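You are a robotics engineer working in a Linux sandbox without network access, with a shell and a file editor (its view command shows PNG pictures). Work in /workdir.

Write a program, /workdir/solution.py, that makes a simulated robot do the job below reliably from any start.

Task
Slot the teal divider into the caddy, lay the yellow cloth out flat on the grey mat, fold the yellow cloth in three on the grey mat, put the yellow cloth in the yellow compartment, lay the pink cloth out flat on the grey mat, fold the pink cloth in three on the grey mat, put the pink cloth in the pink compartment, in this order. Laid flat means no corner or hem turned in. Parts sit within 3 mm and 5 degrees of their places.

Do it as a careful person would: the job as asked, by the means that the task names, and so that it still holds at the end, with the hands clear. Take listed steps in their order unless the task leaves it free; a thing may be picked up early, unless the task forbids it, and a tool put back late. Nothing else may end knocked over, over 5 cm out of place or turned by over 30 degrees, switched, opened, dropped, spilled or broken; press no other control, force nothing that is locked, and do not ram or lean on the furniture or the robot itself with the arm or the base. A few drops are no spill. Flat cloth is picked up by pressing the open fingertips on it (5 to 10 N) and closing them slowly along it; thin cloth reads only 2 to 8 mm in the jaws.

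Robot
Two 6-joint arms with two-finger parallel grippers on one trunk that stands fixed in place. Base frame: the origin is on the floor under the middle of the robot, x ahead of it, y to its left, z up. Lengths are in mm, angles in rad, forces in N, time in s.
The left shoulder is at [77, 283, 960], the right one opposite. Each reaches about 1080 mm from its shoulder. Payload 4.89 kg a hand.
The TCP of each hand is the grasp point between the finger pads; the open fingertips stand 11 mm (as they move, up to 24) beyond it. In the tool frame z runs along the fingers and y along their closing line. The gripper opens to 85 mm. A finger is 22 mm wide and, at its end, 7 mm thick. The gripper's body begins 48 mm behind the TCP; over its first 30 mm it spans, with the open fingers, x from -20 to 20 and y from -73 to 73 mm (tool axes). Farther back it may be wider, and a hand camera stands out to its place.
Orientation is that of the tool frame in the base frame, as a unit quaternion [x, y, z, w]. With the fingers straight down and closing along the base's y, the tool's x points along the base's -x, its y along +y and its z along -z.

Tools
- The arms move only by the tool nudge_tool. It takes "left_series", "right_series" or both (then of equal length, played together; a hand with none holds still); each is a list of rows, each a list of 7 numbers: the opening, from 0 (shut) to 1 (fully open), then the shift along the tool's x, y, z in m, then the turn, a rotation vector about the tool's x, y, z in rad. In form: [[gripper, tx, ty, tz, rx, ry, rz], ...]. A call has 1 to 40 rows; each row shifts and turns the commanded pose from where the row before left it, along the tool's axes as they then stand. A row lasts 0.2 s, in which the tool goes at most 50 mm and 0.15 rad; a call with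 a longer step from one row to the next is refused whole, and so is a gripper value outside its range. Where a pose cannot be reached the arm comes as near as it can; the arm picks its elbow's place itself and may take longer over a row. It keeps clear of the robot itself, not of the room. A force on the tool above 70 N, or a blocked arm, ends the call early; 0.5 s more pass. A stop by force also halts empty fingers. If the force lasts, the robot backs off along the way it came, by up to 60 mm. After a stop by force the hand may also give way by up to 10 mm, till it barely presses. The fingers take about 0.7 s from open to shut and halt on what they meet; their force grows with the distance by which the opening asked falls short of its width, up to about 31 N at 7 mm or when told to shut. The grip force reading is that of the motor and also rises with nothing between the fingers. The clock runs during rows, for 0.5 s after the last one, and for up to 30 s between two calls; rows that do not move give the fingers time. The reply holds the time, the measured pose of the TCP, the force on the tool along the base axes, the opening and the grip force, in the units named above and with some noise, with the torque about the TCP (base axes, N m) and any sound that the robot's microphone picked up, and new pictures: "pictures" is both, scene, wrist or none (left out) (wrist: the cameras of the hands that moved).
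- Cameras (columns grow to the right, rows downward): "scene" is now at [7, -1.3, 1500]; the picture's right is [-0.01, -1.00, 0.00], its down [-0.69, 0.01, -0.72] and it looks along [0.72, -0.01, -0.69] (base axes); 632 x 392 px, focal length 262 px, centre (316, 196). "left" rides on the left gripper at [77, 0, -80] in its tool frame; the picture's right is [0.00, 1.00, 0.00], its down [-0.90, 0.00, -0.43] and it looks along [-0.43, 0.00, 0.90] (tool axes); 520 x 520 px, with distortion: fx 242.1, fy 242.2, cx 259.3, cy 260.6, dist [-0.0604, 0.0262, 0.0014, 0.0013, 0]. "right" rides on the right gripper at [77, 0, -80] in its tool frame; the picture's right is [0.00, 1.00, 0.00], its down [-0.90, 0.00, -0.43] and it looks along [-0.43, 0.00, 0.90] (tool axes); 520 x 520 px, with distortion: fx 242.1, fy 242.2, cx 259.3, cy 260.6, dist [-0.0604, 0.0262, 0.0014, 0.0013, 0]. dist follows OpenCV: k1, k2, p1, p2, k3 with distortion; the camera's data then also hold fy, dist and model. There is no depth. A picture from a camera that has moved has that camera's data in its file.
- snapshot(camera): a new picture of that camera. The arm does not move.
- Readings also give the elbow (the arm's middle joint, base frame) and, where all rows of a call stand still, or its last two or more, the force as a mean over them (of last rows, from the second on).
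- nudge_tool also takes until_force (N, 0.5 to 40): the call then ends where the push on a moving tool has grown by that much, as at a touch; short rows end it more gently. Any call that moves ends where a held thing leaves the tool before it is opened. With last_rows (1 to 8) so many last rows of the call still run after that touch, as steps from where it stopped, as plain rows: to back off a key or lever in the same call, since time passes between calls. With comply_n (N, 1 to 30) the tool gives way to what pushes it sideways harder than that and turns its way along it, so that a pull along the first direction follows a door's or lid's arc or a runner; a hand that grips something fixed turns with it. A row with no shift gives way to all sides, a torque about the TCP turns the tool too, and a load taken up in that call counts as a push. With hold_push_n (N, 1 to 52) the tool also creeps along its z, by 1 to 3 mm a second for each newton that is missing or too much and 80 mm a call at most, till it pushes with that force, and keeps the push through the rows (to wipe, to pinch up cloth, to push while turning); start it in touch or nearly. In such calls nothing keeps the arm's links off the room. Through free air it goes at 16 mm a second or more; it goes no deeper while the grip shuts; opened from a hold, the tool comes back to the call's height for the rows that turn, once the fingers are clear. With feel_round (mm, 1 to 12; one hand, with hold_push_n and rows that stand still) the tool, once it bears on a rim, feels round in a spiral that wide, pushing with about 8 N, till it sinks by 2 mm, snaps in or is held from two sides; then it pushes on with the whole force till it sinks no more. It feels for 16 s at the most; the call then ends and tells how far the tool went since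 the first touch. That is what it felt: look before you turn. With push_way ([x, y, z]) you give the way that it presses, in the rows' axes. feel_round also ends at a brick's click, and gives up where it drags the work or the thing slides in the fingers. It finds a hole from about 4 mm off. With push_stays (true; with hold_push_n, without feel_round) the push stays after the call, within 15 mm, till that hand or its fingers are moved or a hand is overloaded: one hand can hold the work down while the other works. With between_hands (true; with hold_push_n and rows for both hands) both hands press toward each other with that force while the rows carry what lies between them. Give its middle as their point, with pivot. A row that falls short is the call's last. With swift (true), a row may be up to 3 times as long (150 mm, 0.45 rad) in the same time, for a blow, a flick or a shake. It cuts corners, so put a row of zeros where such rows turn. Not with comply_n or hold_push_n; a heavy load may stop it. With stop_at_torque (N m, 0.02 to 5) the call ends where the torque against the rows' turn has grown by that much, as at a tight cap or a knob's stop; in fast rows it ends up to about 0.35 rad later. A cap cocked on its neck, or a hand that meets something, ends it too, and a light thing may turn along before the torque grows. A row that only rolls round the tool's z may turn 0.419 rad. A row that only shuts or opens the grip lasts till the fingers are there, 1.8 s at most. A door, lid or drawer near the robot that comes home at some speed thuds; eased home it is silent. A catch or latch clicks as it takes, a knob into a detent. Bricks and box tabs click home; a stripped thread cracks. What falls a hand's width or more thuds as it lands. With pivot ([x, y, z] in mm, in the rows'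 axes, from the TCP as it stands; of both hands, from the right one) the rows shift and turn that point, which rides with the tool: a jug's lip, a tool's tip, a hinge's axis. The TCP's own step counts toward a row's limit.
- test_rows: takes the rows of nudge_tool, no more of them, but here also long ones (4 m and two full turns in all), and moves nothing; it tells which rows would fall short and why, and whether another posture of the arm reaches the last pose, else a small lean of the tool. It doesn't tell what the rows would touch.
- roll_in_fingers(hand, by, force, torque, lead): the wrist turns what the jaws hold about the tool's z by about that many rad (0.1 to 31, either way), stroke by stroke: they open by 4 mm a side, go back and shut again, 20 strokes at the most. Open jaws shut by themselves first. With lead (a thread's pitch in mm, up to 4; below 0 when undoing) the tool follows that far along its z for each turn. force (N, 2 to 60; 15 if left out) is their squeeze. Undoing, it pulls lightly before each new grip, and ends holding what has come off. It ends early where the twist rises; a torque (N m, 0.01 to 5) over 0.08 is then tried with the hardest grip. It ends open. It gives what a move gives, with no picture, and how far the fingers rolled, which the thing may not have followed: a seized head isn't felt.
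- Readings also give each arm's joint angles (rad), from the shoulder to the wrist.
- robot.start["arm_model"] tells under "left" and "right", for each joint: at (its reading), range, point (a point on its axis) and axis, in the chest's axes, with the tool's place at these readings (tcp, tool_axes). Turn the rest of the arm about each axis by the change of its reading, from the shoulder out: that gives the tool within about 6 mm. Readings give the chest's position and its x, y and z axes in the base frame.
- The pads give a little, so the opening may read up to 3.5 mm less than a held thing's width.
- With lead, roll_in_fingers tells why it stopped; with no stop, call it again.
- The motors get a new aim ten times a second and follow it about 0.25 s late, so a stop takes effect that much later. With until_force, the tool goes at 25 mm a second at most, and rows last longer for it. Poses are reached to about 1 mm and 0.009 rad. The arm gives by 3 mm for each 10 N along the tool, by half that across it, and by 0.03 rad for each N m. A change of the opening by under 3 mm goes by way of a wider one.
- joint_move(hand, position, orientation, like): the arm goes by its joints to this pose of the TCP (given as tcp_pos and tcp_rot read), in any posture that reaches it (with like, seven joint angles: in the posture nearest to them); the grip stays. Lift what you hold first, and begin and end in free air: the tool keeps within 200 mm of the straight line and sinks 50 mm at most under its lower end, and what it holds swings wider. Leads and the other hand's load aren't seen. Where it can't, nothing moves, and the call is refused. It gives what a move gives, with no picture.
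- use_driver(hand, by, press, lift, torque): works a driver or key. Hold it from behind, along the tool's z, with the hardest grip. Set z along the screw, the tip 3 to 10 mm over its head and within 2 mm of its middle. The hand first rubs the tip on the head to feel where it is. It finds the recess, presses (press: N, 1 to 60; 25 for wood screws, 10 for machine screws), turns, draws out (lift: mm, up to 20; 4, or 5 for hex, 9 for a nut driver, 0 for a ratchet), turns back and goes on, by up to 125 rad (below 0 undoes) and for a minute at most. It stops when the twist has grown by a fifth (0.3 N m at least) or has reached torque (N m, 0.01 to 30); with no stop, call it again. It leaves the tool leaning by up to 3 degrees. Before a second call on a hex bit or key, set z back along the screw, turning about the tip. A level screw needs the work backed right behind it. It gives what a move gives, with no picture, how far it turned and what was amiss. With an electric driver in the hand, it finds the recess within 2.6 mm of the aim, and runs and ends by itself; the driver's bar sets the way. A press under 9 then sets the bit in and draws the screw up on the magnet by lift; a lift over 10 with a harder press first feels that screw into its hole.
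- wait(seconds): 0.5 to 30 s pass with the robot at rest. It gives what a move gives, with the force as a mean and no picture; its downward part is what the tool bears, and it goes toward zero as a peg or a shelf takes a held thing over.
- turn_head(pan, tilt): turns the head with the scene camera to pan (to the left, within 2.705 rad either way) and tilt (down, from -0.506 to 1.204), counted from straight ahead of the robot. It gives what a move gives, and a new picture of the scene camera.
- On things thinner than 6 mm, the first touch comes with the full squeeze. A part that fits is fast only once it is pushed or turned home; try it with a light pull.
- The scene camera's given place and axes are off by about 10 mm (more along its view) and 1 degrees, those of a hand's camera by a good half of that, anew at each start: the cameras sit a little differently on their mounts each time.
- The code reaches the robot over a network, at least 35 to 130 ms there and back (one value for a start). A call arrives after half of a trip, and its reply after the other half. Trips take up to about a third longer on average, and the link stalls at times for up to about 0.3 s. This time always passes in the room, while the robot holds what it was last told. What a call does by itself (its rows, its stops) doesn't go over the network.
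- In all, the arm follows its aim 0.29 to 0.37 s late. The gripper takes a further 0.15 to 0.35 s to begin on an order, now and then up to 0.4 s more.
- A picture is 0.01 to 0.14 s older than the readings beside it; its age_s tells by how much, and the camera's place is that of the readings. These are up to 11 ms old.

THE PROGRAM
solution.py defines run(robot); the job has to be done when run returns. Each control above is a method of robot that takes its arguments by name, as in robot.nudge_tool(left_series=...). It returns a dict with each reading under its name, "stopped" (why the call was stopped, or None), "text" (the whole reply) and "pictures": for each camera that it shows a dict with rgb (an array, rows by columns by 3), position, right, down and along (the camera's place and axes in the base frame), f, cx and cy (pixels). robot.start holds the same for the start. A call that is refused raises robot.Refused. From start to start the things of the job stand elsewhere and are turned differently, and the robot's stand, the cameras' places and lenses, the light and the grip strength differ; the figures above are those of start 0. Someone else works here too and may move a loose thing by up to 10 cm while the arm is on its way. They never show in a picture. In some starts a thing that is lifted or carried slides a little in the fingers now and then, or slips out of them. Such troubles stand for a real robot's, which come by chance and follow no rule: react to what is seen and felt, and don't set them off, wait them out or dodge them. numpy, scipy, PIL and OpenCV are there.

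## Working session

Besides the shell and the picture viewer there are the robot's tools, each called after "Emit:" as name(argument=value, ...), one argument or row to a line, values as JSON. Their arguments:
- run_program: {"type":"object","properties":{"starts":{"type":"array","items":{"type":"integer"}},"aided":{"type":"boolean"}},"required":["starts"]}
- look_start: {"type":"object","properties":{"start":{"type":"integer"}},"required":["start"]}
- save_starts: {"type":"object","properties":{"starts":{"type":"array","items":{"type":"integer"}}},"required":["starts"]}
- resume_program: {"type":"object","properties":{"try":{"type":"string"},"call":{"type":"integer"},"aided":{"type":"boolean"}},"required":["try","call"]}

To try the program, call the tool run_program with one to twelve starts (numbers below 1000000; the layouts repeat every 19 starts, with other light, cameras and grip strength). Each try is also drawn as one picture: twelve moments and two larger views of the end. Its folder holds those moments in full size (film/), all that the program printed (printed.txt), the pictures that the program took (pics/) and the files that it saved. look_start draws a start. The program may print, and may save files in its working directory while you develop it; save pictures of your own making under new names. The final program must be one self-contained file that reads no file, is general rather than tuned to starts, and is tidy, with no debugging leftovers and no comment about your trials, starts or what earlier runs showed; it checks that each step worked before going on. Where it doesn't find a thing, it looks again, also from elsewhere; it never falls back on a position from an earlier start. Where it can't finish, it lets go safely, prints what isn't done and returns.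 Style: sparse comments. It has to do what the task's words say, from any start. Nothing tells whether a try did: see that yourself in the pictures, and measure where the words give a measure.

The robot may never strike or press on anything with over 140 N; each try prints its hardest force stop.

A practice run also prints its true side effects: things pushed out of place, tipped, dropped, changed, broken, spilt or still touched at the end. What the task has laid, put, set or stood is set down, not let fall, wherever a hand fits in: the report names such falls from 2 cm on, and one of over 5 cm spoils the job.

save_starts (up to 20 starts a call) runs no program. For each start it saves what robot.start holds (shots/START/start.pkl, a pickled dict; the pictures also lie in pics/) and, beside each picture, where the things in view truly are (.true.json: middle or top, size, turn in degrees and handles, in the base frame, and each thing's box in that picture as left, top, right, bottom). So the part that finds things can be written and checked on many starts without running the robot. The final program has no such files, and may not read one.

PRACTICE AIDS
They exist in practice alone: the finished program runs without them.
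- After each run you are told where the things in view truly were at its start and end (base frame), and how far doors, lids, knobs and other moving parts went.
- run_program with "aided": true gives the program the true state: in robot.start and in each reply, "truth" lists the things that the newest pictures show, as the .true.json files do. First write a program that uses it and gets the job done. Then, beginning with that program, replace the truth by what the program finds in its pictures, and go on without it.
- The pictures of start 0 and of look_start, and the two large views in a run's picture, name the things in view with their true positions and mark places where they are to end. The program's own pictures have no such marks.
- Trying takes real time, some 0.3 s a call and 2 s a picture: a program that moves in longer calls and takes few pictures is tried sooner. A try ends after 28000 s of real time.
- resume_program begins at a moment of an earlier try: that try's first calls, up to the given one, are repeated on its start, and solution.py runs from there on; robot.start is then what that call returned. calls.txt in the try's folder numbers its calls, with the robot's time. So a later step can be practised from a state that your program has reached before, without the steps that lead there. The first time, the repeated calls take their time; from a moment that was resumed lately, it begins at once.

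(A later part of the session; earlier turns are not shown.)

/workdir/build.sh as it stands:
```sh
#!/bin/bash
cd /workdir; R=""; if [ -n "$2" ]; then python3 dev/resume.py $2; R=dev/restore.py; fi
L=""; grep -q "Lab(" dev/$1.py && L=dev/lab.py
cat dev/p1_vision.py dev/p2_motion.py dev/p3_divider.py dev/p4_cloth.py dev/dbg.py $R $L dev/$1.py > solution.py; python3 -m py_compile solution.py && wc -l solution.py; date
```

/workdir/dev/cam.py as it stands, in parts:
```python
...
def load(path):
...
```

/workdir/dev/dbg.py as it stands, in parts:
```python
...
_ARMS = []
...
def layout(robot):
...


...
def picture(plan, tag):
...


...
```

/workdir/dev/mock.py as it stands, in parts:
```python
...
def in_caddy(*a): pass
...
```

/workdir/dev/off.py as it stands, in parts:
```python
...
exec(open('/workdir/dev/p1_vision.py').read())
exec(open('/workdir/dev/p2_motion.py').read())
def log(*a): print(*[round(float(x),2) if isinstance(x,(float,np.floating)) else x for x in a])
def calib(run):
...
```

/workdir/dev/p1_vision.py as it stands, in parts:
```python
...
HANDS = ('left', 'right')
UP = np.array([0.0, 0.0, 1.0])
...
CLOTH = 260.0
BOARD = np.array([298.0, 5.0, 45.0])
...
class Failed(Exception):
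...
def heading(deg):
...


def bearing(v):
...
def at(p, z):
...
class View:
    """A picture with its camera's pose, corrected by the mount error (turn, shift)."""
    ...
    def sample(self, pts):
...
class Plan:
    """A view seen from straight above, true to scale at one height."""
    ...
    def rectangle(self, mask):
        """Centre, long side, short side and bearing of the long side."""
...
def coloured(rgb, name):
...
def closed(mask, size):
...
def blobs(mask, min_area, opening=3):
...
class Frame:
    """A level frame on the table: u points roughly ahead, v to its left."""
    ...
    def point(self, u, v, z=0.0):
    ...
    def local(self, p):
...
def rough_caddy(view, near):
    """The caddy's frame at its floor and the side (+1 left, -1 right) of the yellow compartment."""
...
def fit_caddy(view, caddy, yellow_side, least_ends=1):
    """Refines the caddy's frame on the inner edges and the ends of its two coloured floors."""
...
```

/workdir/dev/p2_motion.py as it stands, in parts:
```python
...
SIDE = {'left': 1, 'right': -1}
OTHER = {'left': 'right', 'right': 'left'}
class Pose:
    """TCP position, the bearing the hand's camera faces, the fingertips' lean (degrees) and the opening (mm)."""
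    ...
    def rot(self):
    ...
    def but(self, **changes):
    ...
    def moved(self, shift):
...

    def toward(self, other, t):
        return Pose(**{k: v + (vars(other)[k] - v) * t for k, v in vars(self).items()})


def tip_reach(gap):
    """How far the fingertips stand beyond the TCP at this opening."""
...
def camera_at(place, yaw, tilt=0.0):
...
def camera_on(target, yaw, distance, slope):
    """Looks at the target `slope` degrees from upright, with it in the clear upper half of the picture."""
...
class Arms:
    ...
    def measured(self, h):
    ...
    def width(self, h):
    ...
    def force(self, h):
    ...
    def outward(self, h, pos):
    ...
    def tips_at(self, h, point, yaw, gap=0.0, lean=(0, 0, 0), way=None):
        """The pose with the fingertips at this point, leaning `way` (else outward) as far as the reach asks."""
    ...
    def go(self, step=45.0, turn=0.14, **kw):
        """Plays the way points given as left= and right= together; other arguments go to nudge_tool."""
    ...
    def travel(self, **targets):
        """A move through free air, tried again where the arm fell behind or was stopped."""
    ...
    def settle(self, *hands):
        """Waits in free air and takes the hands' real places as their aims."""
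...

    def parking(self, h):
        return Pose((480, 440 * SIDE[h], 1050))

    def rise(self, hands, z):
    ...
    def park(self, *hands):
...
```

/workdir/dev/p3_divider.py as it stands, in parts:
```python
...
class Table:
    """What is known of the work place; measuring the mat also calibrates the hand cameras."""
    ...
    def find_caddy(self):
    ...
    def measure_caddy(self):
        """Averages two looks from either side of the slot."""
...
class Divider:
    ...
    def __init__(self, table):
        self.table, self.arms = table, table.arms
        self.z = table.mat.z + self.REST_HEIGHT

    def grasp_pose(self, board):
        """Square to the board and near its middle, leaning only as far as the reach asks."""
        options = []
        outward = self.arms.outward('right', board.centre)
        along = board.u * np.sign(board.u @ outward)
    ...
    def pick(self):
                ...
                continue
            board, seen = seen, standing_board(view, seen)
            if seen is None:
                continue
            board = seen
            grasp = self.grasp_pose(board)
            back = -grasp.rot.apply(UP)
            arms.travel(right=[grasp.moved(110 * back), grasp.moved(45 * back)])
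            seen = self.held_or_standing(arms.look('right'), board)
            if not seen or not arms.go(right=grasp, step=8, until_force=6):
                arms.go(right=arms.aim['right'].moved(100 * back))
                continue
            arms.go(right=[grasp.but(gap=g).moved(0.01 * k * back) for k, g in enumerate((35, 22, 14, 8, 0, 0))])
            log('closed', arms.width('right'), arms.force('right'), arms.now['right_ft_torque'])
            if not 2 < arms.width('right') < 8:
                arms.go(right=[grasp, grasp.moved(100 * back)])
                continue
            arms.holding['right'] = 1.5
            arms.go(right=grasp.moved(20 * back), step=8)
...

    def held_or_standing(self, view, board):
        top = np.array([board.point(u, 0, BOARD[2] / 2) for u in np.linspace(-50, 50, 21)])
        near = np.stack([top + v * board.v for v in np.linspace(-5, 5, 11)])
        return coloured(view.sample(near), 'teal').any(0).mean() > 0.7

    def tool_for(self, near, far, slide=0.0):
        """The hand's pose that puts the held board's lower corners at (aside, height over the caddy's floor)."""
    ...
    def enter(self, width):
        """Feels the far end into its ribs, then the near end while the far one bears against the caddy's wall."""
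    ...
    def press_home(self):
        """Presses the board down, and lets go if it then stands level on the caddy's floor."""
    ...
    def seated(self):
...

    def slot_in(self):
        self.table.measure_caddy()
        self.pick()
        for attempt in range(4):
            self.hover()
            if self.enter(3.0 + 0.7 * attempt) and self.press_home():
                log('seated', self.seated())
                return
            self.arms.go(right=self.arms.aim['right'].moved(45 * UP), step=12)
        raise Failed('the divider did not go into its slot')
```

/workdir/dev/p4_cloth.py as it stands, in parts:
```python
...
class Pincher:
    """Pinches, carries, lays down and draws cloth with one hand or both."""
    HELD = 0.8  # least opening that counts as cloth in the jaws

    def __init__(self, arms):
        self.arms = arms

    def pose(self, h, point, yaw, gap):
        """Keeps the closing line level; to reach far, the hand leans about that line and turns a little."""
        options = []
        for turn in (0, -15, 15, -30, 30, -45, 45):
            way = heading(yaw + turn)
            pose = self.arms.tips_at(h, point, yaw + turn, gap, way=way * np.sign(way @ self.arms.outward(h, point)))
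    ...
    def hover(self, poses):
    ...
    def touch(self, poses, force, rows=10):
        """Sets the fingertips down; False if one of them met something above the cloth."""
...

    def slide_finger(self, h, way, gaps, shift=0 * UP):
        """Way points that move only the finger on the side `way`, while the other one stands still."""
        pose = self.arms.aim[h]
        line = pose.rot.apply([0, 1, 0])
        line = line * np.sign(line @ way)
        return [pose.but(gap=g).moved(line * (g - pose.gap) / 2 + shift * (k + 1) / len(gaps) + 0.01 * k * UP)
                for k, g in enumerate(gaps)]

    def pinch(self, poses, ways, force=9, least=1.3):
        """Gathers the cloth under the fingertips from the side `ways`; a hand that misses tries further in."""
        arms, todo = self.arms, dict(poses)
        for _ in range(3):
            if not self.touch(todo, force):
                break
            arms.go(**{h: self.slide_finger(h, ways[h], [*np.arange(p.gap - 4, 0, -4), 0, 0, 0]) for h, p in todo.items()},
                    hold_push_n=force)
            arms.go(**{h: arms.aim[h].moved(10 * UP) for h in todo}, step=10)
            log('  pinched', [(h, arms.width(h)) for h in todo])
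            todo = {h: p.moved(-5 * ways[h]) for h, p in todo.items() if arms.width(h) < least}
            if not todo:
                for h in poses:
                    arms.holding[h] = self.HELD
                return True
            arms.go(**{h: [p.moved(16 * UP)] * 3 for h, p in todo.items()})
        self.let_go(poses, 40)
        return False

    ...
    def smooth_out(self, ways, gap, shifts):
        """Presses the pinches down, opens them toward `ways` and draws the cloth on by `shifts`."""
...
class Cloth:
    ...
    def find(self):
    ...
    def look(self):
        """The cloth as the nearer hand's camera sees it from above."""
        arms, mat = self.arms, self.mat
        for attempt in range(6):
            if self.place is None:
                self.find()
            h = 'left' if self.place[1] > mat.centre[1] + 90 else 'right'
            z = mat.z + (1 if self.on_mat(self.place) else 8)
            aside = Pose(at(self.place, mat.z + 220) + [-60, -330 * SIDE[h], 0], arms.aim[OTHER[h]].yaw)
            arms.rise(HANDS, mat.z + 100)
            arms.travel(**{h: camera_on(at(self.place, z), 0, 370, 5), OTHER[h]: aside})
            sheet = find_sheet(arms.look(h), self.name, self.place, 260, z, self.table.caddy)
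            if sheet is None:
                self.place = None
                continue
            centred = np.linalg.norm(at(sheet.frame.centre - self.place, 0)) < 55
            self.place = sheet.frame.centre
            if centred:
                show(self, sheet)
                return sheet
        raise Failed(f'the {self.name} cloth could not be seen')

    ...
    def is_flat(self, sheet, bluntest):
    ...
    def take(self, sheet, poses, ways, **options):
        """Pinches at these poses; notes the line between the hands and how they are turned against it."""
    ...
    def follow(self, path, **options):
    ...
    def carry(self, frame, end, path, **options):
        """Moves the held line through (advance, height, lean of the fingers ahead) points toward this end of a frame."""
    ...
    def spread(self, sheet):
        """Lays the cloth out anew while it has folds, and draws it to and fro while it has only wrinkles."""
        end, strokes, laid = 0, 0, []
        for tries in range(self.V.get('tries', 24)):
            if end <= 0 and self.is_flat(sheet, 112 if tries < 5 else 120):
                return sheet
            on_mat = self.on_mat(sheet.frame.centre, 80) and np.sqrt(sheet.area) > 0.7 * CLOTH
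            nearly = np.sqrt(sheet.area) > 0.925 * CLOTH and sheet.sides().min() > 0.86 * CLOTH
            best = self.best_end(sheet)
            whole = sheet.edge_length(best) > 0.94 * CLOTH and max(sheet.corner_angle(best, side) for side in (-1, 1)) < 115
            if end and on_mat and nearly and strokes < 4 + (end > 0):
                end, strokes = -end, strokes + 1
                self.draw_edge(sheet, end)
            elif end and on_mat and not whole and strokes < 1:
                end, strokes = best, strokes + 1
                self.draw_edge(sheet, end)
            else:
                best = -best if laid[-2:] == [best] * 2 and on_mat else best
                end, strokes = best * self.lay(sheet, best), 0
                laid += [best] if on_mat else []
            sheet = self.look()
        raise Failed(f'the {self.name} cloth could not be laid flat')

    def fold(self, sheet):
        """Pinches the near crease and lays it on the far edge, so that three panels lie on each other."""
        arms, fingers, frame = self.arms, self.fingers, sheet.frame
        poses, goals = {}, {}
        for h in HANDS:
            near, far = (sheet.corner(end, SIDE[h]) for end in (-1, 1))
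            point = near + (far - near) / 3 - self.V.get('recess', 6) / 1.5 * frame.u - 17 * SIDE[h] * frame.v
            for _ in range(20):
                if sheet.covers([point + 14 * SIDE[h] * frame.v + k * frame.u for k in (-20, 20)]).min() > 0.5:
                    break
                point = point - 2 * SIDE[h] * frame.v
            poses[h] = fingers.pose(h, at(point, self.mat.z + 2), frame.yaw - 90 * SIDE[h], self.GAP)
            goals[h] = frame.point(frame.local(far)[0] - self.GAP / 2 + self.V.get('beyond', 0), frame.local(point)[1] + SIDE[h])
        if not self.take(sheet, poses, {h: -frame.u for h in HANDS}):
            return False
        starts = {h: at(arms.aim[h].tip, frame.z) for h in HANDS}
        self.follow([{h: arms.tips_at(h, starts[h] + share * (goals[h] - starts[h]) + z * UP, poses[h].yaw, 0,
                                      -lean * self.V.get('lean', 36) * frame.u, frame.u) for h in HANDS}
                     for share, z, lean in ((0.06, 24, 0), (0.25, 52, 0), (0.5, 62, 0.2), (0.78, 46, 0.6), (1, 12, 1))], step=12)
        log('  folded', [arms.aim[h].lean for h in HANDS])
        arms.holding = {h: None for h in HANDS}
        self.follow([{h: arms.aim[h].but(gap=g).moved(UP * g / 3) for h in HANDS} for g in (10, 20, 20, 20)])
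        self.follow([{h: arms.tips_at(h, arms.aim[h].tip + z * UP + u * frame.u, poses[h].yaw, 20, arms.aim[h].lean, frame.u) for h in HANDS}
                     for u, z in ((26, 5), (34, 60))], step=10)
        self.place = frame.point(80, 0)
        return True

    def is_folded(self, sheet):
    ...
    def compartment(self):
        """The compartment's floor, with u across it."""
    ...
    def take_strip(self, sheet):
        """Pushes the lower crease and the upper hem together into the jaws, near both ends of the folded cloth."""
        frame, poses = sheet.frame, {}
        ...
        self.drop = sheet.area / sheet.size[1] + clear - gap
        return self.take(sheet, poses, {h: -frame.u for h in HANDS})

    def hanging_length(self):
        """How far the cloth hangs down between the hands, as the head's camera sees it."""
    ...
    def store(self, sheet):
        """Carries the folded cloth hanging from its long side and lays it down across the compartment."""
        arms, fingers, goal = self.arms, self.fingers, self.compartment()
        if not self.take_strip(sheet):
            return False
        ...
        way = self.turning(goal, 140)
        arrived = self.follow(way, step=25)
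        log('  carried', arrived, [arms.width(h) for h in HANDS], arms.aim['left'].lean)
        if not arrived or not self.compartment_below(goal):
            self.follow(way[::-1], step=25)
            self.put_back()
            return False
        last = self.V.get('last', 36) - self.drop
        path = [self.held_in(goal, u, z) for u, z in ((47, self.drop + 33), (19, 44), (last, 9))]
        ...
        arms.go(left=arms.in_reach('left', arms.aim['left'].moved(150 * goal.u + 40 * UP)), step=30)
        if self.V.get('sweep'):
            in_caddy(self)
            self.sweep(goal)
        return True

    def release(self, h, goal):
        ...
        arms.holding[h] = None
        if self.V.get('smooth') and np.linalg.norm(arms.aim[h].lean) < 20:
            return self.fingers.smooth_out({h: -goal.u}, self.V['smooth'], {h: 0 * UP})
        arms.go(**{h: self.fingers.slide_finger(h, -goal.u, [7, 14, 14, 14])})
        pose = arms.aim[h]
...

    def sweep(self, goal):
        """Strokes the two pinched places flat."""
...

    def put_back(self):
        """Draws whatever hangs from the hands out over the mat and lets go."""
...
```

```bash
cd /workdir && cat > dev/t_in.py <<'E'
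exec(open('/workdir/dev/off.py').read())
def log(*a): pass
T=[]
for run in sorted(glob.glob('runs/023_start*'))+sorted(glob.glob('runs/021_start*')):
    try: c=calib(run); mat=c['right'][2]
    except Exception: continue
    prev=None
    for f in sorted(glob.glob(run+'/pics/*_right.png')):
        j=json.load(open(f[:-3]+'json')); p=np.array(j['position'])
        if abs(p[2]-1045)>12 or abs(p[1]-(mat.centre[1]-325))>25: continue
        view=View(cam.load(f),c['right'][0],c['right'][1])
        found=rough_caddy(view,mat.centre)
        if not found: print(f,'none'); continue
        fit=fit_caddy(view,*found); cad=fit or found[0]
        u,v=np.meshgrid(np.arange(-140,141,2.),np.arange(-52,53,2.))
        im={n:np.log(0.02+view.sample(cad.centre+u[...,None]*cad.u+(v[...,None]+65*s)*cad.v+5*UP).mean(-1)) for n,s in (('yellow',1),('pink',-1))}
        out=[]
        for n,s in (('yellow',1),('pink',-1)):
            goal=Frame(cad.point(0,65*s),cad.yaw+90); plan=Plan(view,goal.centre,230,goal.z+35,2.0)
            o=(abs(goal.local(plan.grid))>[66,155]).any(-1); b=blobs(coloured(plan.rgb,n)&o,1,2)
            out.append(4*int(b[0].sum()) if b else 0)
        if prev is not None:
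            d={n:cv2.blur(im[n]-prev[n],(3,3)) for n in im}
            print(f[5:],bool(fit),out,{n:(round(float(np.median(d[n])),2),round(float(np.percentile(d[n],95)-np.percentile(d[n],5)),2)) for n in d})
            T.append(np.vstack([d['yellow'],d['pink'],d['pink'][:4]*0-1]))
        prev=im
T+=[T[0]*0]*(-len(T)%6)
cv2.imwrite('v/a.png',cv2.resize(np.clip(128+250*np.vstack([np.hstack(T[i:i+6]) for i in range(0,len(T),6)]),0,255).astype(np.uint8),None,fx=1.6,fy=1.6))
E
python3 dev/t_in.py
```

```text
023_start64/pics/180_right.png False [0, 0] {'yellow': (-0.14, 0.29), 'pink': (0.01, 0.07)}
023_start70/pics/210_right.png True [0, 0] {'yellow': (-0.19, 0.43), 'pink': (-0.01, 0.15)}
023_start70/pics/275_right.png True [0, 0] {'yellow': (0.08, 0.05), 'pink': (0.08, 0.05)}
023_start70/pics/398_right.png True [0, 0] {'yellow': (-0.15, 0.04), 'pink': (-0.15, 0.05)}
023_start70/pics/428_right.png True [0, 0] {'yellow': (0.07, 0.06), 'pink': (-0.1, 0.31)}
023_start71/pics/217_right.png False [0, 0] {'yellow': (-0.18, 0.28), 'pink': (-0.04, 0.07)}
023_start71/pics/297_right.png True [0, 0] {'yellow': (0.05, 0.08), 'pink': (0.05, 0.07)}
023_start71/pics/383_right.png True [0, 0] {'yellow': (-0.08, 0.04), 'pink': (-0.07, 0.06)}
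023_start71/pics/426_right.png True [0, 0] {'yellow': (0.08, 0.06), 'pink': (-0.07, 0.38)}
023_start74/pics/198_right.png False [0, 0] {'yellow': (-0.22, 0.31), 'pink': (-0.05, 0.13)}
021_start39/pics/214_right.png True [0, 0] {'yellow': (-0.1, 0.32), 'pink': (0.03, 0.03)}
021_start42/pics/217_right.png True [0, 0] {'yellow': (-0.21, 0.5), 'pink': (-0.03, 0.04)}
021_start43/pics/220_right.png True [9044, 0] {'yellow': (-0.08, 0.04), 'pink': (-0.08, 0.13)}
021_start44/pics/250_right.png True [0, 0] {'yellow': (-0.21, 0.29), 'pink': (-0.08, 0.06)}
021_start45/pics/254_right.png True [0, 0] {'yellow': (-0.2, 0.3), 'pink': (-0.07, 0.1)}
021_start50/pics/211_right.png True [10280, 0] {'yellow': (0.05, 0.03), 'pink': (0.05, 0.08)}
021_start50/pics/311_right.png True [0, 0] {'yellow': (-0.15, 0.36), 'pink': (-0.02, 0.02)}
021_start51/pics/207_right.png True [9984, 0] {'yellow': (0.06, 0.02), 'pink': (0.06, 0.04)}
021_start52/pics/261_right.png True [0, 0] {'yellow': (-0.19, 0.36), 'pink': (-0.04, 0.14)}
021_start54/pics/241_right.png True [0, 0] {'yellow': (-0.16, 0.36), 'pink': (-0.02, 0.02)}
```

```bash
cd /workdir && grep -h " seated " runs/02[23]*/log.txt | awk '{print $3}' | sort | uniq -c; cp dev/p3_divider.py dev/p3_023.py; cp dev/p4_cloth.py dev/p4_023.py; python3 - <<'E'
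import re
p='/workdir/dev/p3_divider.py'; s=open(p).read()
def rep(a,b,n=1):
    global s
    assert s.count(a)==n,(a,s.count(a)); s=s.replace(a,b)

rep('''        self.z = table.mat.z + self.REST_HEIGHT
''','''        self.z = table.mat.z + self.REST_HEIGHT
        self.hold = None  # the board's middle and turn in the tool's frame
        self.bias = None  # of the left camera along the slot
        self.slide = 0.0
        self.dropped = False
''')
rep('''        for attempt in range(6):
            across = board.v * np.sign(board.v @ arms.outward('right', board.centre))
''','''        for attempt in range(8):
            lying = self.lying(board) if attempt or self.dropped else None
            if lying is not None:
                if self.raise_lying(lying, attempt):
                    return
                board = self.find()
                continue
            across = board.v * np.sign(board.v @ arms.outward('right', board.centre))
''')
rep('''            seen = self.held_or_standing(arms.look('right'), board)
            if not seen or not arms.go(right=grasp, step=8, until_force=6):
''','''            if not self.still_standing(board) or not arms.go(right=grasp, step=8, until_force=6):
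''')
rep('''    def held_or_standing(self, view, board):
''','''    def still_standing(self, board):
''')
rep('''        return coloured(view.sample(near), 'teal').any(0).mean() > 0.7
''','''        return coloured(self.arms.look('right').sample(near), 'teal').any(0).mean() > 0.7

    def lying(self, board):
        """The board's frame if it lies flat, judged from above."""
        arms, centre = self.arms, at(board.centre, self.table.mat.z + 5)
        arms.travel(right=camera_on(centre, bearing(arms.outward('right', centre)), 330, 18))
        plan = Plan(arms.look('right'), centre, 260, centre[2])
        picture(plan, 'board')
        for blob in blobs(closed(coloured(plan.rgb, 'teal'), 9), 6000):
            centre, long, short, yaw = plan.rectangle(blob)
            log('lying?', centre, long, short, yaw)
            if abs(long - BOARD[0]) < 35 and 33 < short < 65:
                return Frame(centre, yaw)
        return None

    def end_grasps(self, board):
        """Grasps across the lying board near its ends, the most upright ones first."""
        options = []
        for h in HANDS:
            for end in (-1, 1):
                point = at(board.point(122 * end, 0), self.table.mat.z - 2)
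                way = board.u * np.sign(board.u @ self.arms.outward(h, point))
                pose = self.arms.tips_at(h, point, bearing(end * board.u), 66, way=way)
                options.append((np.linalg.norm(pose.lean) + (h == 'right') + point[0] / 2000, h, pose))
        return [option[1:] for option in sorted(options, key=lambda o: o[0]) if option[0] < 55]

    def raise_lying(self, board, attempt):
        """Takes the board across its width and hands it over, or first lays it on the mat within the left hand's reach."""
        arms, mat = self.arms, self.table.mat
        grasps = self.end_grasps(board)
        if not grasps:
            raise Failed('the lying divider is out of reach')
        h, pose = grasps[attempt // 2 % len(grasps) if attempt > 2 else 0]
        log('flat grasp', h, pose.pos, pose.yaw, pose.lean)
        arms.park(OTHER[h])
        arms.travel(**{h: [pose.moved(130 * UP), pose.moved(50 * UP)]})
        arms.settle(h)
        arms.go(**{h: pose.moved(-6 * UP)}, step=8, until_force=4)
        down = arms.aim[h]
        arms.go(**{h: [down.opened(g).moved(UP) for g in (66, 58, 52, 46)] + [down.opened(46).but(gap=0).moved(UP)] * 3})
        log('flat closed', arms.width(h), arms.measured(h).pos[2] + 21.5 - 43 - mat.z, arms.force(h))
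        if not 36 < arms.width(h) < 50:
            arms.go(**{h: [down.moved(3 * UP)] * 3 + [down.moved(100 * UP)]})
            return False
        arms.holding[h] = 30.0
        arms.go(**{h: arms.aim[h].moved(130 * UP)}, step=20)
        if h == 'left' and not pose.lean.any() and self.hand_over():
            return True
        above = arms.aim[h].but(pos=mat.centre + 122 * heading(pose.yaw) + 150 * UP, yaw=pose.yaw, lean=pose.lean)
        arms.go(**{h: above}, step=25, turn=0.08)
        arms.set_down({h: above.moved(-145 * UP)})
        return False

    def hand_over(self):
        """The left hand tips the board, and the right hand takes it by its upper edge."""
        arms, mat = self.arms, self.table.mat
        centre = mat.point(20, 0, 140)
        offer = Pose(centre - 122 * mat.u, mat.yaw + np.copysign(180, arms.aim['left'].yaw), -45 * mat.v)
        offer = offer.moved(-18 * offer.rot.apply(UP))
        grasp = Pose(centre, mat.yaw, 45 * mat.v, 66)
        back = -grasp.rot.apply(UP)
        grasp = grasp.moved(11 * back)
        arms.go(left=[offer.but(lean=0 * UP), offer], step=25, turn=0.08)
        arms.travel(right=[grasp.moved(150 * back), grasp.moved(60 * back)])
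        if arms.go(right=grasp, step=8, until_force=4):
            arms.go(right=[grasp.but(gap=g).moved(0.01 * k * back) for k, g in enumerate((50, 35, 22, 14, 8, 0, 0))])
        log('handed', arms.width('right'), arms.width('left'), arms.force('right'))
        if not 2 < arms.width('right') < 20:
            arms.go(right=[arms.aim['right'].but(gap=66)] * 3 + [grasp.moved(150 * back)])
            arms.park('right')
            return False
        arms.holding = {'left': None, 'right': 1.5}
        offer = offer.but(gap=75)
        arms.go(left=[offer] * 3 + [offer.moved(-120 * offer.rot.apply(UP))], step=20)
        arms.park('left')
        self.hold = np.array([0, 0, 11.0]), Pose(centre).rot.inv()
        return True
''')
a=s.index('    def slot_in(self):')
s=s[:a]+'''    def slot_in(self):
        arms = self.arms
        self.table.measure_caddy()
        for attempt in range(7):
            try:
                if arms.holding['right'] is None:
                    self.pick()
                self.hover()
                if self.enter(3.0 + 0.7 * min(attempt, 3)) and self.press_home() and self.seated():
                    log('seated', True)
                    return
                arms.go(right=arms.aim['right'].moved(45 * UP), step=12)
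            except Slipped:
                self.dropped = True
        raise Failed('the divider did not go into its slot')
'''
open(p,'w').write(s)

p='/workdir/dev/p2_motion.py'; s=open(p).read()
rep('''    def toward(self, other, t):''','''    def opened(self, gap):
        """Another opening, with the fingertips staying at their depth."""
        return self.but(gap=gap).moved((tip_reach(self.gap) - tip_reach(gap)) * self.rot.apply(UP))

    def toward(self, other, t):''')
rep('''    def parking(self, h):''','''    def set_down(self, poses):
        """Lowers the hands toward these poses till their load touches, then lets go."""
        self.go(**poses, step=10, until_force=3)
        self.holding = {h: None for h in HANDS}
        self.go(**{h: [self.aim[h].but(gap=self.width(h) + 22)] * 4 for h in poses})
        self.go(**{h: self.aim[h].moved(100 * UP) for h in poses}, step=20)

    def parking(self, h):''')
open(p,'w').write(s)

p='/workdir/dev/p4_cloth.py'; s=open(p).read()
rep('''    def pinch(self, poses, ways, force=9, least=1.3):
        """Gathers the cloth under the fingertips from the side `ways`; a hand that misses tries further in."""
        arms, todo = self.arms, dict(poses)
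        for _ in range(3):
            if not self.touch(todo, force):
                break
            arms.go(**{h: self.slide_finger(h, ways[h], [*np.arange(p.gap - 4, 0, -4), 0, 0, 0]) for h, p in todo.items()},
                    hold_push_n=force)
            arms.go(**{h: arms.aim[h].moved(10 * UP) for h in todo}, step=10)
            log('  pinched', [(h, arms.width(h)) for h in todo])
            todo = {h: p.moved(-5 * ways[h]) for h, p in todo.items() if arms.width(h) < least}
''','''    def squeeze_again(self, hands, thickest):
        """Eases and shuts again jaws that a wad keeps apart, as these would not hold every layer."""
        arms = self.arms
        for _ in range(3):
            hands = [h for h in hands if arms.width(h) > thickest]
            if hands:
                arms.go(**{h: self.slide_finger(h, UP, [arms.width(h) + 6] * 3 + [0] * 4, 0) for h in hands}, hold_push_n=self.PRESS)
                log('NOTE squeezed', [arms.width(h) for h in hands])

    def pinch(self, poses, ways, thickest=np.inf):
        """Gathers the cloth under the fingertips from the side `ways`; a hand that misses tries further in."""
        arms, todo = self.arms, dict(poses)
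        for _ in range(3):
            if not self.touch(todo, self.PRESS):
                break
            arms.go(**{h: self.slide_finger(h, ways[h], [*np.arange(p.gap - 4, 0, -4), 0, 0, 0]) for h, p in todo.items()},
                    hold_push_n=self.PRESS)
            log('  shut', [(h, arms.width(h)) for h in todo])
            self.squeeze_again(todo, thickest)
            arms.go(**{h: arms.aim[h].moved(10 * UP) for h in todo}, step=10)
            log('  pinched', [(h, arms.width(h)) for h in todo])
            if max(map(arms.width, todo)) > thickest:
                arms.go(**{h: [arms.aim[h]] * 20 for h in todo})
                log('NOTE waited', [arms.width(h) for h in todo])
            todo = {h: p.moved(-5 * ways[h]) for h, p in todo.items() if arms.width(h) < self.HELD + 0.5}
''')
rep('''arms.go(**{h: self.slide_finger(h, UP, [arms.width(h) + 6] * 3 + [0] * 4, 0) for h in hands}, hold_push_n=self.PRESS)''',
'''arms.go(**{h: [arms.aim[h].but(gap=g).moved(0.01 * k * UP) for k, g in enumerate([arms.width(h) + 6] * 3 + [0] * 4)]
                           for h in hands}, hold_push_n=self.PRESS)''')
rep('''    HELD = 0.8  # least opening that counts as cloth in the jaws
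''','''    HELD = 0.8  # least opening that counts as cloth in the jaws
    PRESS = 9.0
''')
rep('''    def slide_finger(self, h, way, gaps, shift=0 * UP):''','''    def slide_finger(self, h, way, gaps):''')
rep('''        return [pose.but(gap=g).moved(line * (g - pose.gap) / 2 + shift * (k + 1) / len(gaps) + 0.01 * k * UP)
                for k, g in enumerate(gaps)]''','''        return [pose.but(gap=g).moved(line * (g - pose.gap) / 2 + 0.01 * k * UP) for k, g in enumerate(gaps)]''')
rep('''self.is_flat(sheet, 112 if tries < 5 else 120)''','''self.is_flat(sheet, 117 if tries < 5 else 123)''')
rep('''range(self.V.get('tries', 24))''','''range(24)''')
rep('''point = near + (far - near) / 3 - self.V.get('recess', 6) / 1.5 * frame.u - 17 * SIDE[h] * frame.v''','''point = near + (far - near) / 3 - self.V.get('recess', 3) / 1.5 * frame.u - 17 * SIDE[h] * frame.v''')
rep('''frame.yaw - 90 * SIDE[h], self.GAP)
            goals[h] = frame.point(frame.local(far)[0] - self.GAP / 2 + self.V.get('beyond', 0), frame.local(point)[1] + SIDE[h])''','''frame.yaw - 90 * SIDE[h], gap)
            goals[h] = frame.point(frame.local(far)[0] - gap / 2, frame.local(point)[1] + SIDE[h])''')
rep('''        poses, goals = {}, {}
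''','''        poses, goals, gap = {}, {}, self.V.get('fgap', 30)
''')
rep('''-lean * self.V.get('lean', 36) * frame.u''','''-36 * lean * frame.u''')
rep('''        return self.take(sheet, poses, {h: -frame.u for h in HANDS})

    def hanging_length''','''        return self.take(sheet, poses, {h: -frame.u for h in HANDS}, thickest=6.5)

    def hanging_length''')
rep('''        arms, fingers, goal = self.arms, self.fingers, self.compartment()
''','''        arms, goal = self.arms, self.compartment()
''')
rep('''        arrived = self.follow(way, step=25)
''','''        arrived = self.follow(way, step=25) or (not arms.now['stopped'] and self.follow(way[-1:], step=12))
''')
rep('''            self.follow(way[::-1], step=25)
            self.put_back()
''','''            self.follow(way[::-1], step=25)
            self.put_back(CLOTH / 3)
''')
rep('''self.V.get('last', 36)''','''self.V.get('last', 38)''')
rep('''        if self.V.get('sweep'):
            in_caddy(self)
            self.sweep(goal)
''','')
rep('''        if self.V.get('smooth') and np.linalg.norm(arms.aim[h].lean) < 20:
            return self.fingers.smooth_out({h: -goal.u}, self.V['smooth'], {h: 0 * UP})
''','')
a=s.index('    def sweep(self, goal):')
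s=s[:a]+'''    def put_back(self, length=CLOTH):
        """Draws whatever hangs from the hands out over the mat and lets go."""
        arms, mat = self.arms, self.mat
        hands = [h for h in HANDS if arms.holding[h] is not None]
        self.place = None
        try:
            arms.park(*set(HANDS) - set(hands))
            if len(hands) == 2:
                self.carry(mat, -1, [(-length / 2 - 10, max(length, 130), 0), (length / 2 - 10, 10, 0)], step=25)
            elif hands:
                h, = hands
                arms.rise(hands, mat.z + 400)
                arms.go(**{h: [arms.tips_at(h, mat.point(u, 0, z), arms.aim[h].yaw) for u, z in ((150, 380), (150, 310), (-130, 10))]}, step=25)
        except Slipped:
            return self.put_back()
        if hands:
            self.fingers.smooth_out({h: -mat.u for h in hands}, 40, {h: 0 * UP for h in hands})
            self.place = mat.centre

    def view_caddy(self, must_find=True):
        """A picture of the caddy from above, which also updates where it stands."""
        arms, table = self.arms, self.table
        for _ in range(3):
            arms.rise(HANDS, self.mat.z + 110)
            arms.travel(left=Pose(self.mat.point(-60, 150, 250), arms.aim['left'].yaw))
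            arms.travel(right=camera_at(table.caddy.point(-25, 0, 300), table.caddy.yaw, 12))
            view = arms.look('right')
            found = rough_caddy(view, self.mat.centre)
            if found is not None:
                fit = fit_caddy(view, *found)
                log('  caddy', table.caddy.local(found[0].centre), fit and table.caddy.local(fit.centre))
                shift = np.linalg.norm(found[0].centre - table.caddy.centre)
                table.caddy = fit or found[0]
                if shift < 25:
                    return view
            elif must_find:
                table.find_caddy()
            else:
                return view
        raise Failed('the caddy could not be seen')

    def floor_shades(self, view):
        """The log brightness all over the compartment's floor."""
        goal = self.compartment()
        u, v = np.meshgrid(np.arange(-52, 53, 2.0), np.arange(-140, 141, 2.0))
        rgb = view.sample(goal.point(0, 0, 5) + u[..., None] * goal.u + v[..., None] * goal.v)
        return cv2.blur(np.log(rgb.mean(-1) + 0.02), (3, 3))

    def is_stored(self, empty):
        """Whether the cloth lies wholly in its compartment; one that hangs over a wall is taken out again."""
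        view = self.view_caddy(must_find=False)
        goal = self.compartment()
        change = np.ptp(np.percentile(self.floor_shades(view) - empty, (5, 95)))
        plan = Plan(view, goal.centre, 230, goal.z + Divider.RIM, 2.0)
        outside = blobs(coloured(plan.rgb, self.name) & (abs(goal.local(plan.grid)) > [66, 155]).any(-1), 50, 2)
        picture(Plan(view, goal.centre, 260, goal.z + 5), 'caddy')
        log('STORED', change, [4 * int(b.sum()) for b in outside], [(Frame(goal.centre, goal.yaw - 90).local(t['corners']).round().astype(int).tolist(), t['top_z'] - 743) for t in self.arms.truth if t['name'] == self.name + ' cloth'])
        self.place = None
        if change > 0.16 and outside:
            self.take_out()
        return change > 0.16 and not outside

    def take_out(self):
        goal = self.compartment()
        for v in (0, 90, -90):
            poses = {'right': self.fingers.pose('right', goal.point(0, v, 3), goal.yaw, self.GAP)}
            self.fingers.hover(poses)
            if self.fingers.pinch(poses, {'right': goal.v}):
                return self.put_back()

    def put_away(self):
        folded = False
        for _ in range(14):
            try:
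                empty = self.floor_shades(self.view_caddy()) if folded else None
                sheet = self.look()
                if not (folded and self.is_folded(sheet)):
                    folded = self.fold(self.spread(sheet))
                elif self.store(sheet) and self.is_stored(empty):
                    return
            except Slipped:
                self.put_back()
        raise Failed(f'the {self.name} cloth could not be folded and put away')


# ---------------------------------------------------------------- the job

def clear_hands(arms, table):
    """Sets down on the mat whatever is still held, and parks the hands."""
    held = [h for h in HANDS if arms.holding[h] is not None]
    if held:
        arms.holding.update({h: 0.0 for h in held})
        arms.rise(held, table.mat.z + 160)
        arms.park(*set(HANDS) - set(held))
        arms.travel(**{h: Pose(table.mat.point(0, 100 * SIDE[h], 160), 0, -40 * SIDE[h] * table.mat.v) for h in held})
        arms.set_down({h: arms.aim[h].moved(-140 * UP) for h in held})
    arms.park(*HANDS)


def run(robot):
    arms, table = Arms(robot), None
    _ARMS.append(arms)
    steps = {'slot the divider into the caddy': lambda: Divider(table).slot_in(),
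             'lay out, fold and store the yellow cloth': lambda: Cloth(table, 'yellow').put_away(),
             'lay out, fold and store the pink cloth': lambda: Cloth(table, 'pink').put_away()}
    try:
        table = Table(arms)
        for step in list(steps):
            steps[step]()
            del steps[step]
    except (Failed, robot.Refused) as reason:
        log('FAILED', reason)
        print(f'Stopped: {reason}. Not done: {"; ".join(steps)}.')
    clear_hands(arms, table)
'''
open(p,'w').write(s)
E
cat > dev/e20.py <<'E'

def run(robot):
    arms = Arms(robot); _ARMS.append(arms)
    k = layout(robot)
    table = Table(arms)
    d = Divider(table)
    pick = d.pick
    def first():
        pick(); d.pick = pick
        mode = {0: 'near', 2: 'near', 12: 'near', 17: 'near', 7: 'near', 4: 'rest', 6: 'rest', 9: 'low', 13: 'mid', 1: 'caddy', 5: 'far', 14: 'mid'}[k]
        log('VARIANT', k, mode)
        a = arms.aim['right']
        if mode == 'near': arms.go(right=a.moved([-25, 0, -30]))
        if mode == 'far': arms.go(right=a.moved([30, 0, -30]))
        if mode == 'low': arms.go(right=a.moved([0, 0, -45]))
        if mode == 'mid': arms.go(right=a.toward(d.tool_for((25, 90), (25, 90)), 0.45))
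        if mode == 'caddy': arms.go(right=d.tool_for((25, 90), (25, 90)))
        arms.holding['right'] = None
        arms.go(right=[arms.aim['right'].but(gap=12)] * 6)
        raise Slipped
    d.pick = first
    try:
        d.slot_in()
    except Failed as e:
        log('FAILED', e)
    clear_hands(arms, table)
E
./build.sh e20; sed -i 's/^Cloth.V=.*/def picture(*a): pass/' dev/mock.py; python3 dev/mock.py 0 2 4 12 14 17
```

```text
     21 True
1624 solution.py
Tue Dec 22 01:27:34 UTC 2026
0 lay: clr 43 reach 8 wx 128 | store: clr 77 reach 6 wx 123 | lay: clr 395 reach 144 wx 39 | relay: clr 145 reach 4 wx 147 | fold: clr 141 reach 8 wx 160 | store: clr 77 reach 8 wx 142 | back: clr 77 reach 11 wx 117 | one: clr 79 reach 16 wx 47 |
2 lay: clr 55 reach -13 wx 128 | store: clr 77 reach -9 wx 123 | lay: clr 68 reach -2 wx 161 | relay: clr 145 reach -18 wx 161 | fold: clr 141 reach 9 wx 186 | store: clr 77 reach 7 wx 169 | back: clr 77 reach 9 wx 117 | one: clr 79 reach 10 wx 18 |
4 lay: clr 54 reach 81 wx 128 | store: clr 62 reach 9 wx 123 | lay: clr 55 reach 17 wx 205 | relay: clr 145 reach 36 wx 205 | fold: clr 141 reach 12 wx 286 | store: clr 77 reach 9 wx 276 | back: clr 77 reach 50 wx 117 | one: clr 79 reach 11 wx 127 |
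12 lay: clr 31('w2', 'w2') reach 9 wx 128 | store: clr 67 reach 43 wx 122 | lay: clr 395 reach 174 wx 71 | relay: clr 145 reach 10 wx 191 | fold: clr 141 reach 10 wx 213 | store: clr 77 reach 3 wx 203 | back: clr 77 reach 43 wx 117 | one: clr 79 reach 9 wx 116 |
14 lay: clr 55 reach 53 wx 128 | store: clr 77 reach 5 wx 123 | lay: clr 55 reach 10 wx 191 | relay: clr 145 reach 10 wx 191 | fold: clr 141 reach 10 wx 213 | store: clr 77 reach 4 wx 203 | back: clr 77 reach 11 wx 117 | one: clr 79 reach 15 wx 65 |
17 lay: clr 45 reach 9 wx 128 | store: clr 77 reach 14 wx 123 | lay: clr 395 reach 146 wx 38 | relay: clr 145 reach 4 wx 147 | fold: clr 141 reach 9 wx 160 | store: clr 77 reach 9 wx 142 | back: clr 77 reach 19 wx 117 | one: clr 79 reach 9 wx 67 |
```

```bash
cd /workdir && python3 - <<'E'
p='/workdir/dev/p3_divider.py'; s=open(p).read()
def rep(a,b,n=1):
    global s
    assert s.count(a)==n,(a,s.count(a)); s=s.replace(a,b)
rep("self.raise_lying(lying, attempt)","self.raise_lying(lying)")
rep("def raise_lying(self, board, attempt):","def raise_lying(self, board):")
rep("grasps[attempt // 2 % len(grasps) if attempt > 2 else 0]","grasps[self.misses % len(grasps)]")
rep("""        self.dropped = False
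""","""        self.dropped, self.misses = False, 0
""")
rep("""[down.moved(100 * UP)]})
            return False
        arms.holding[h] = 30.0
        arms.go(**{h: arms.aim[h].moved(130 * UP)}, step=20)
""","""[down.moved(70 * UP)]})
            self.misses += 1
            return False
        arms.holding[h], self.misses = 30.0, 0
        arms.go(**{h: arms.aim[h].moved(75 * UP)}, step=15)
""")
rep("""pos=mat.centre + 122 * heading(pose.yaw) + 150 * UP""","""pos=mat.centre + 122 * heading(pose.yaw) + 100 * UP""")
rep("above.moved(-145 * UP)","above.moved(-95 * UP)")
open(p,'w').write(s)
p='/workdir/dev/p4_cloth.py'; s=open(p).read()
rep("arms.holding.update({h: 0.0 for h in held})","arms.holding.update({h: -np.inf for h in held})")
open(p,'w').write(s)
E
./build.sh e20
```

```text
1625 solution.py
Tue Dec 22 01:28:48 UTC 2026
```

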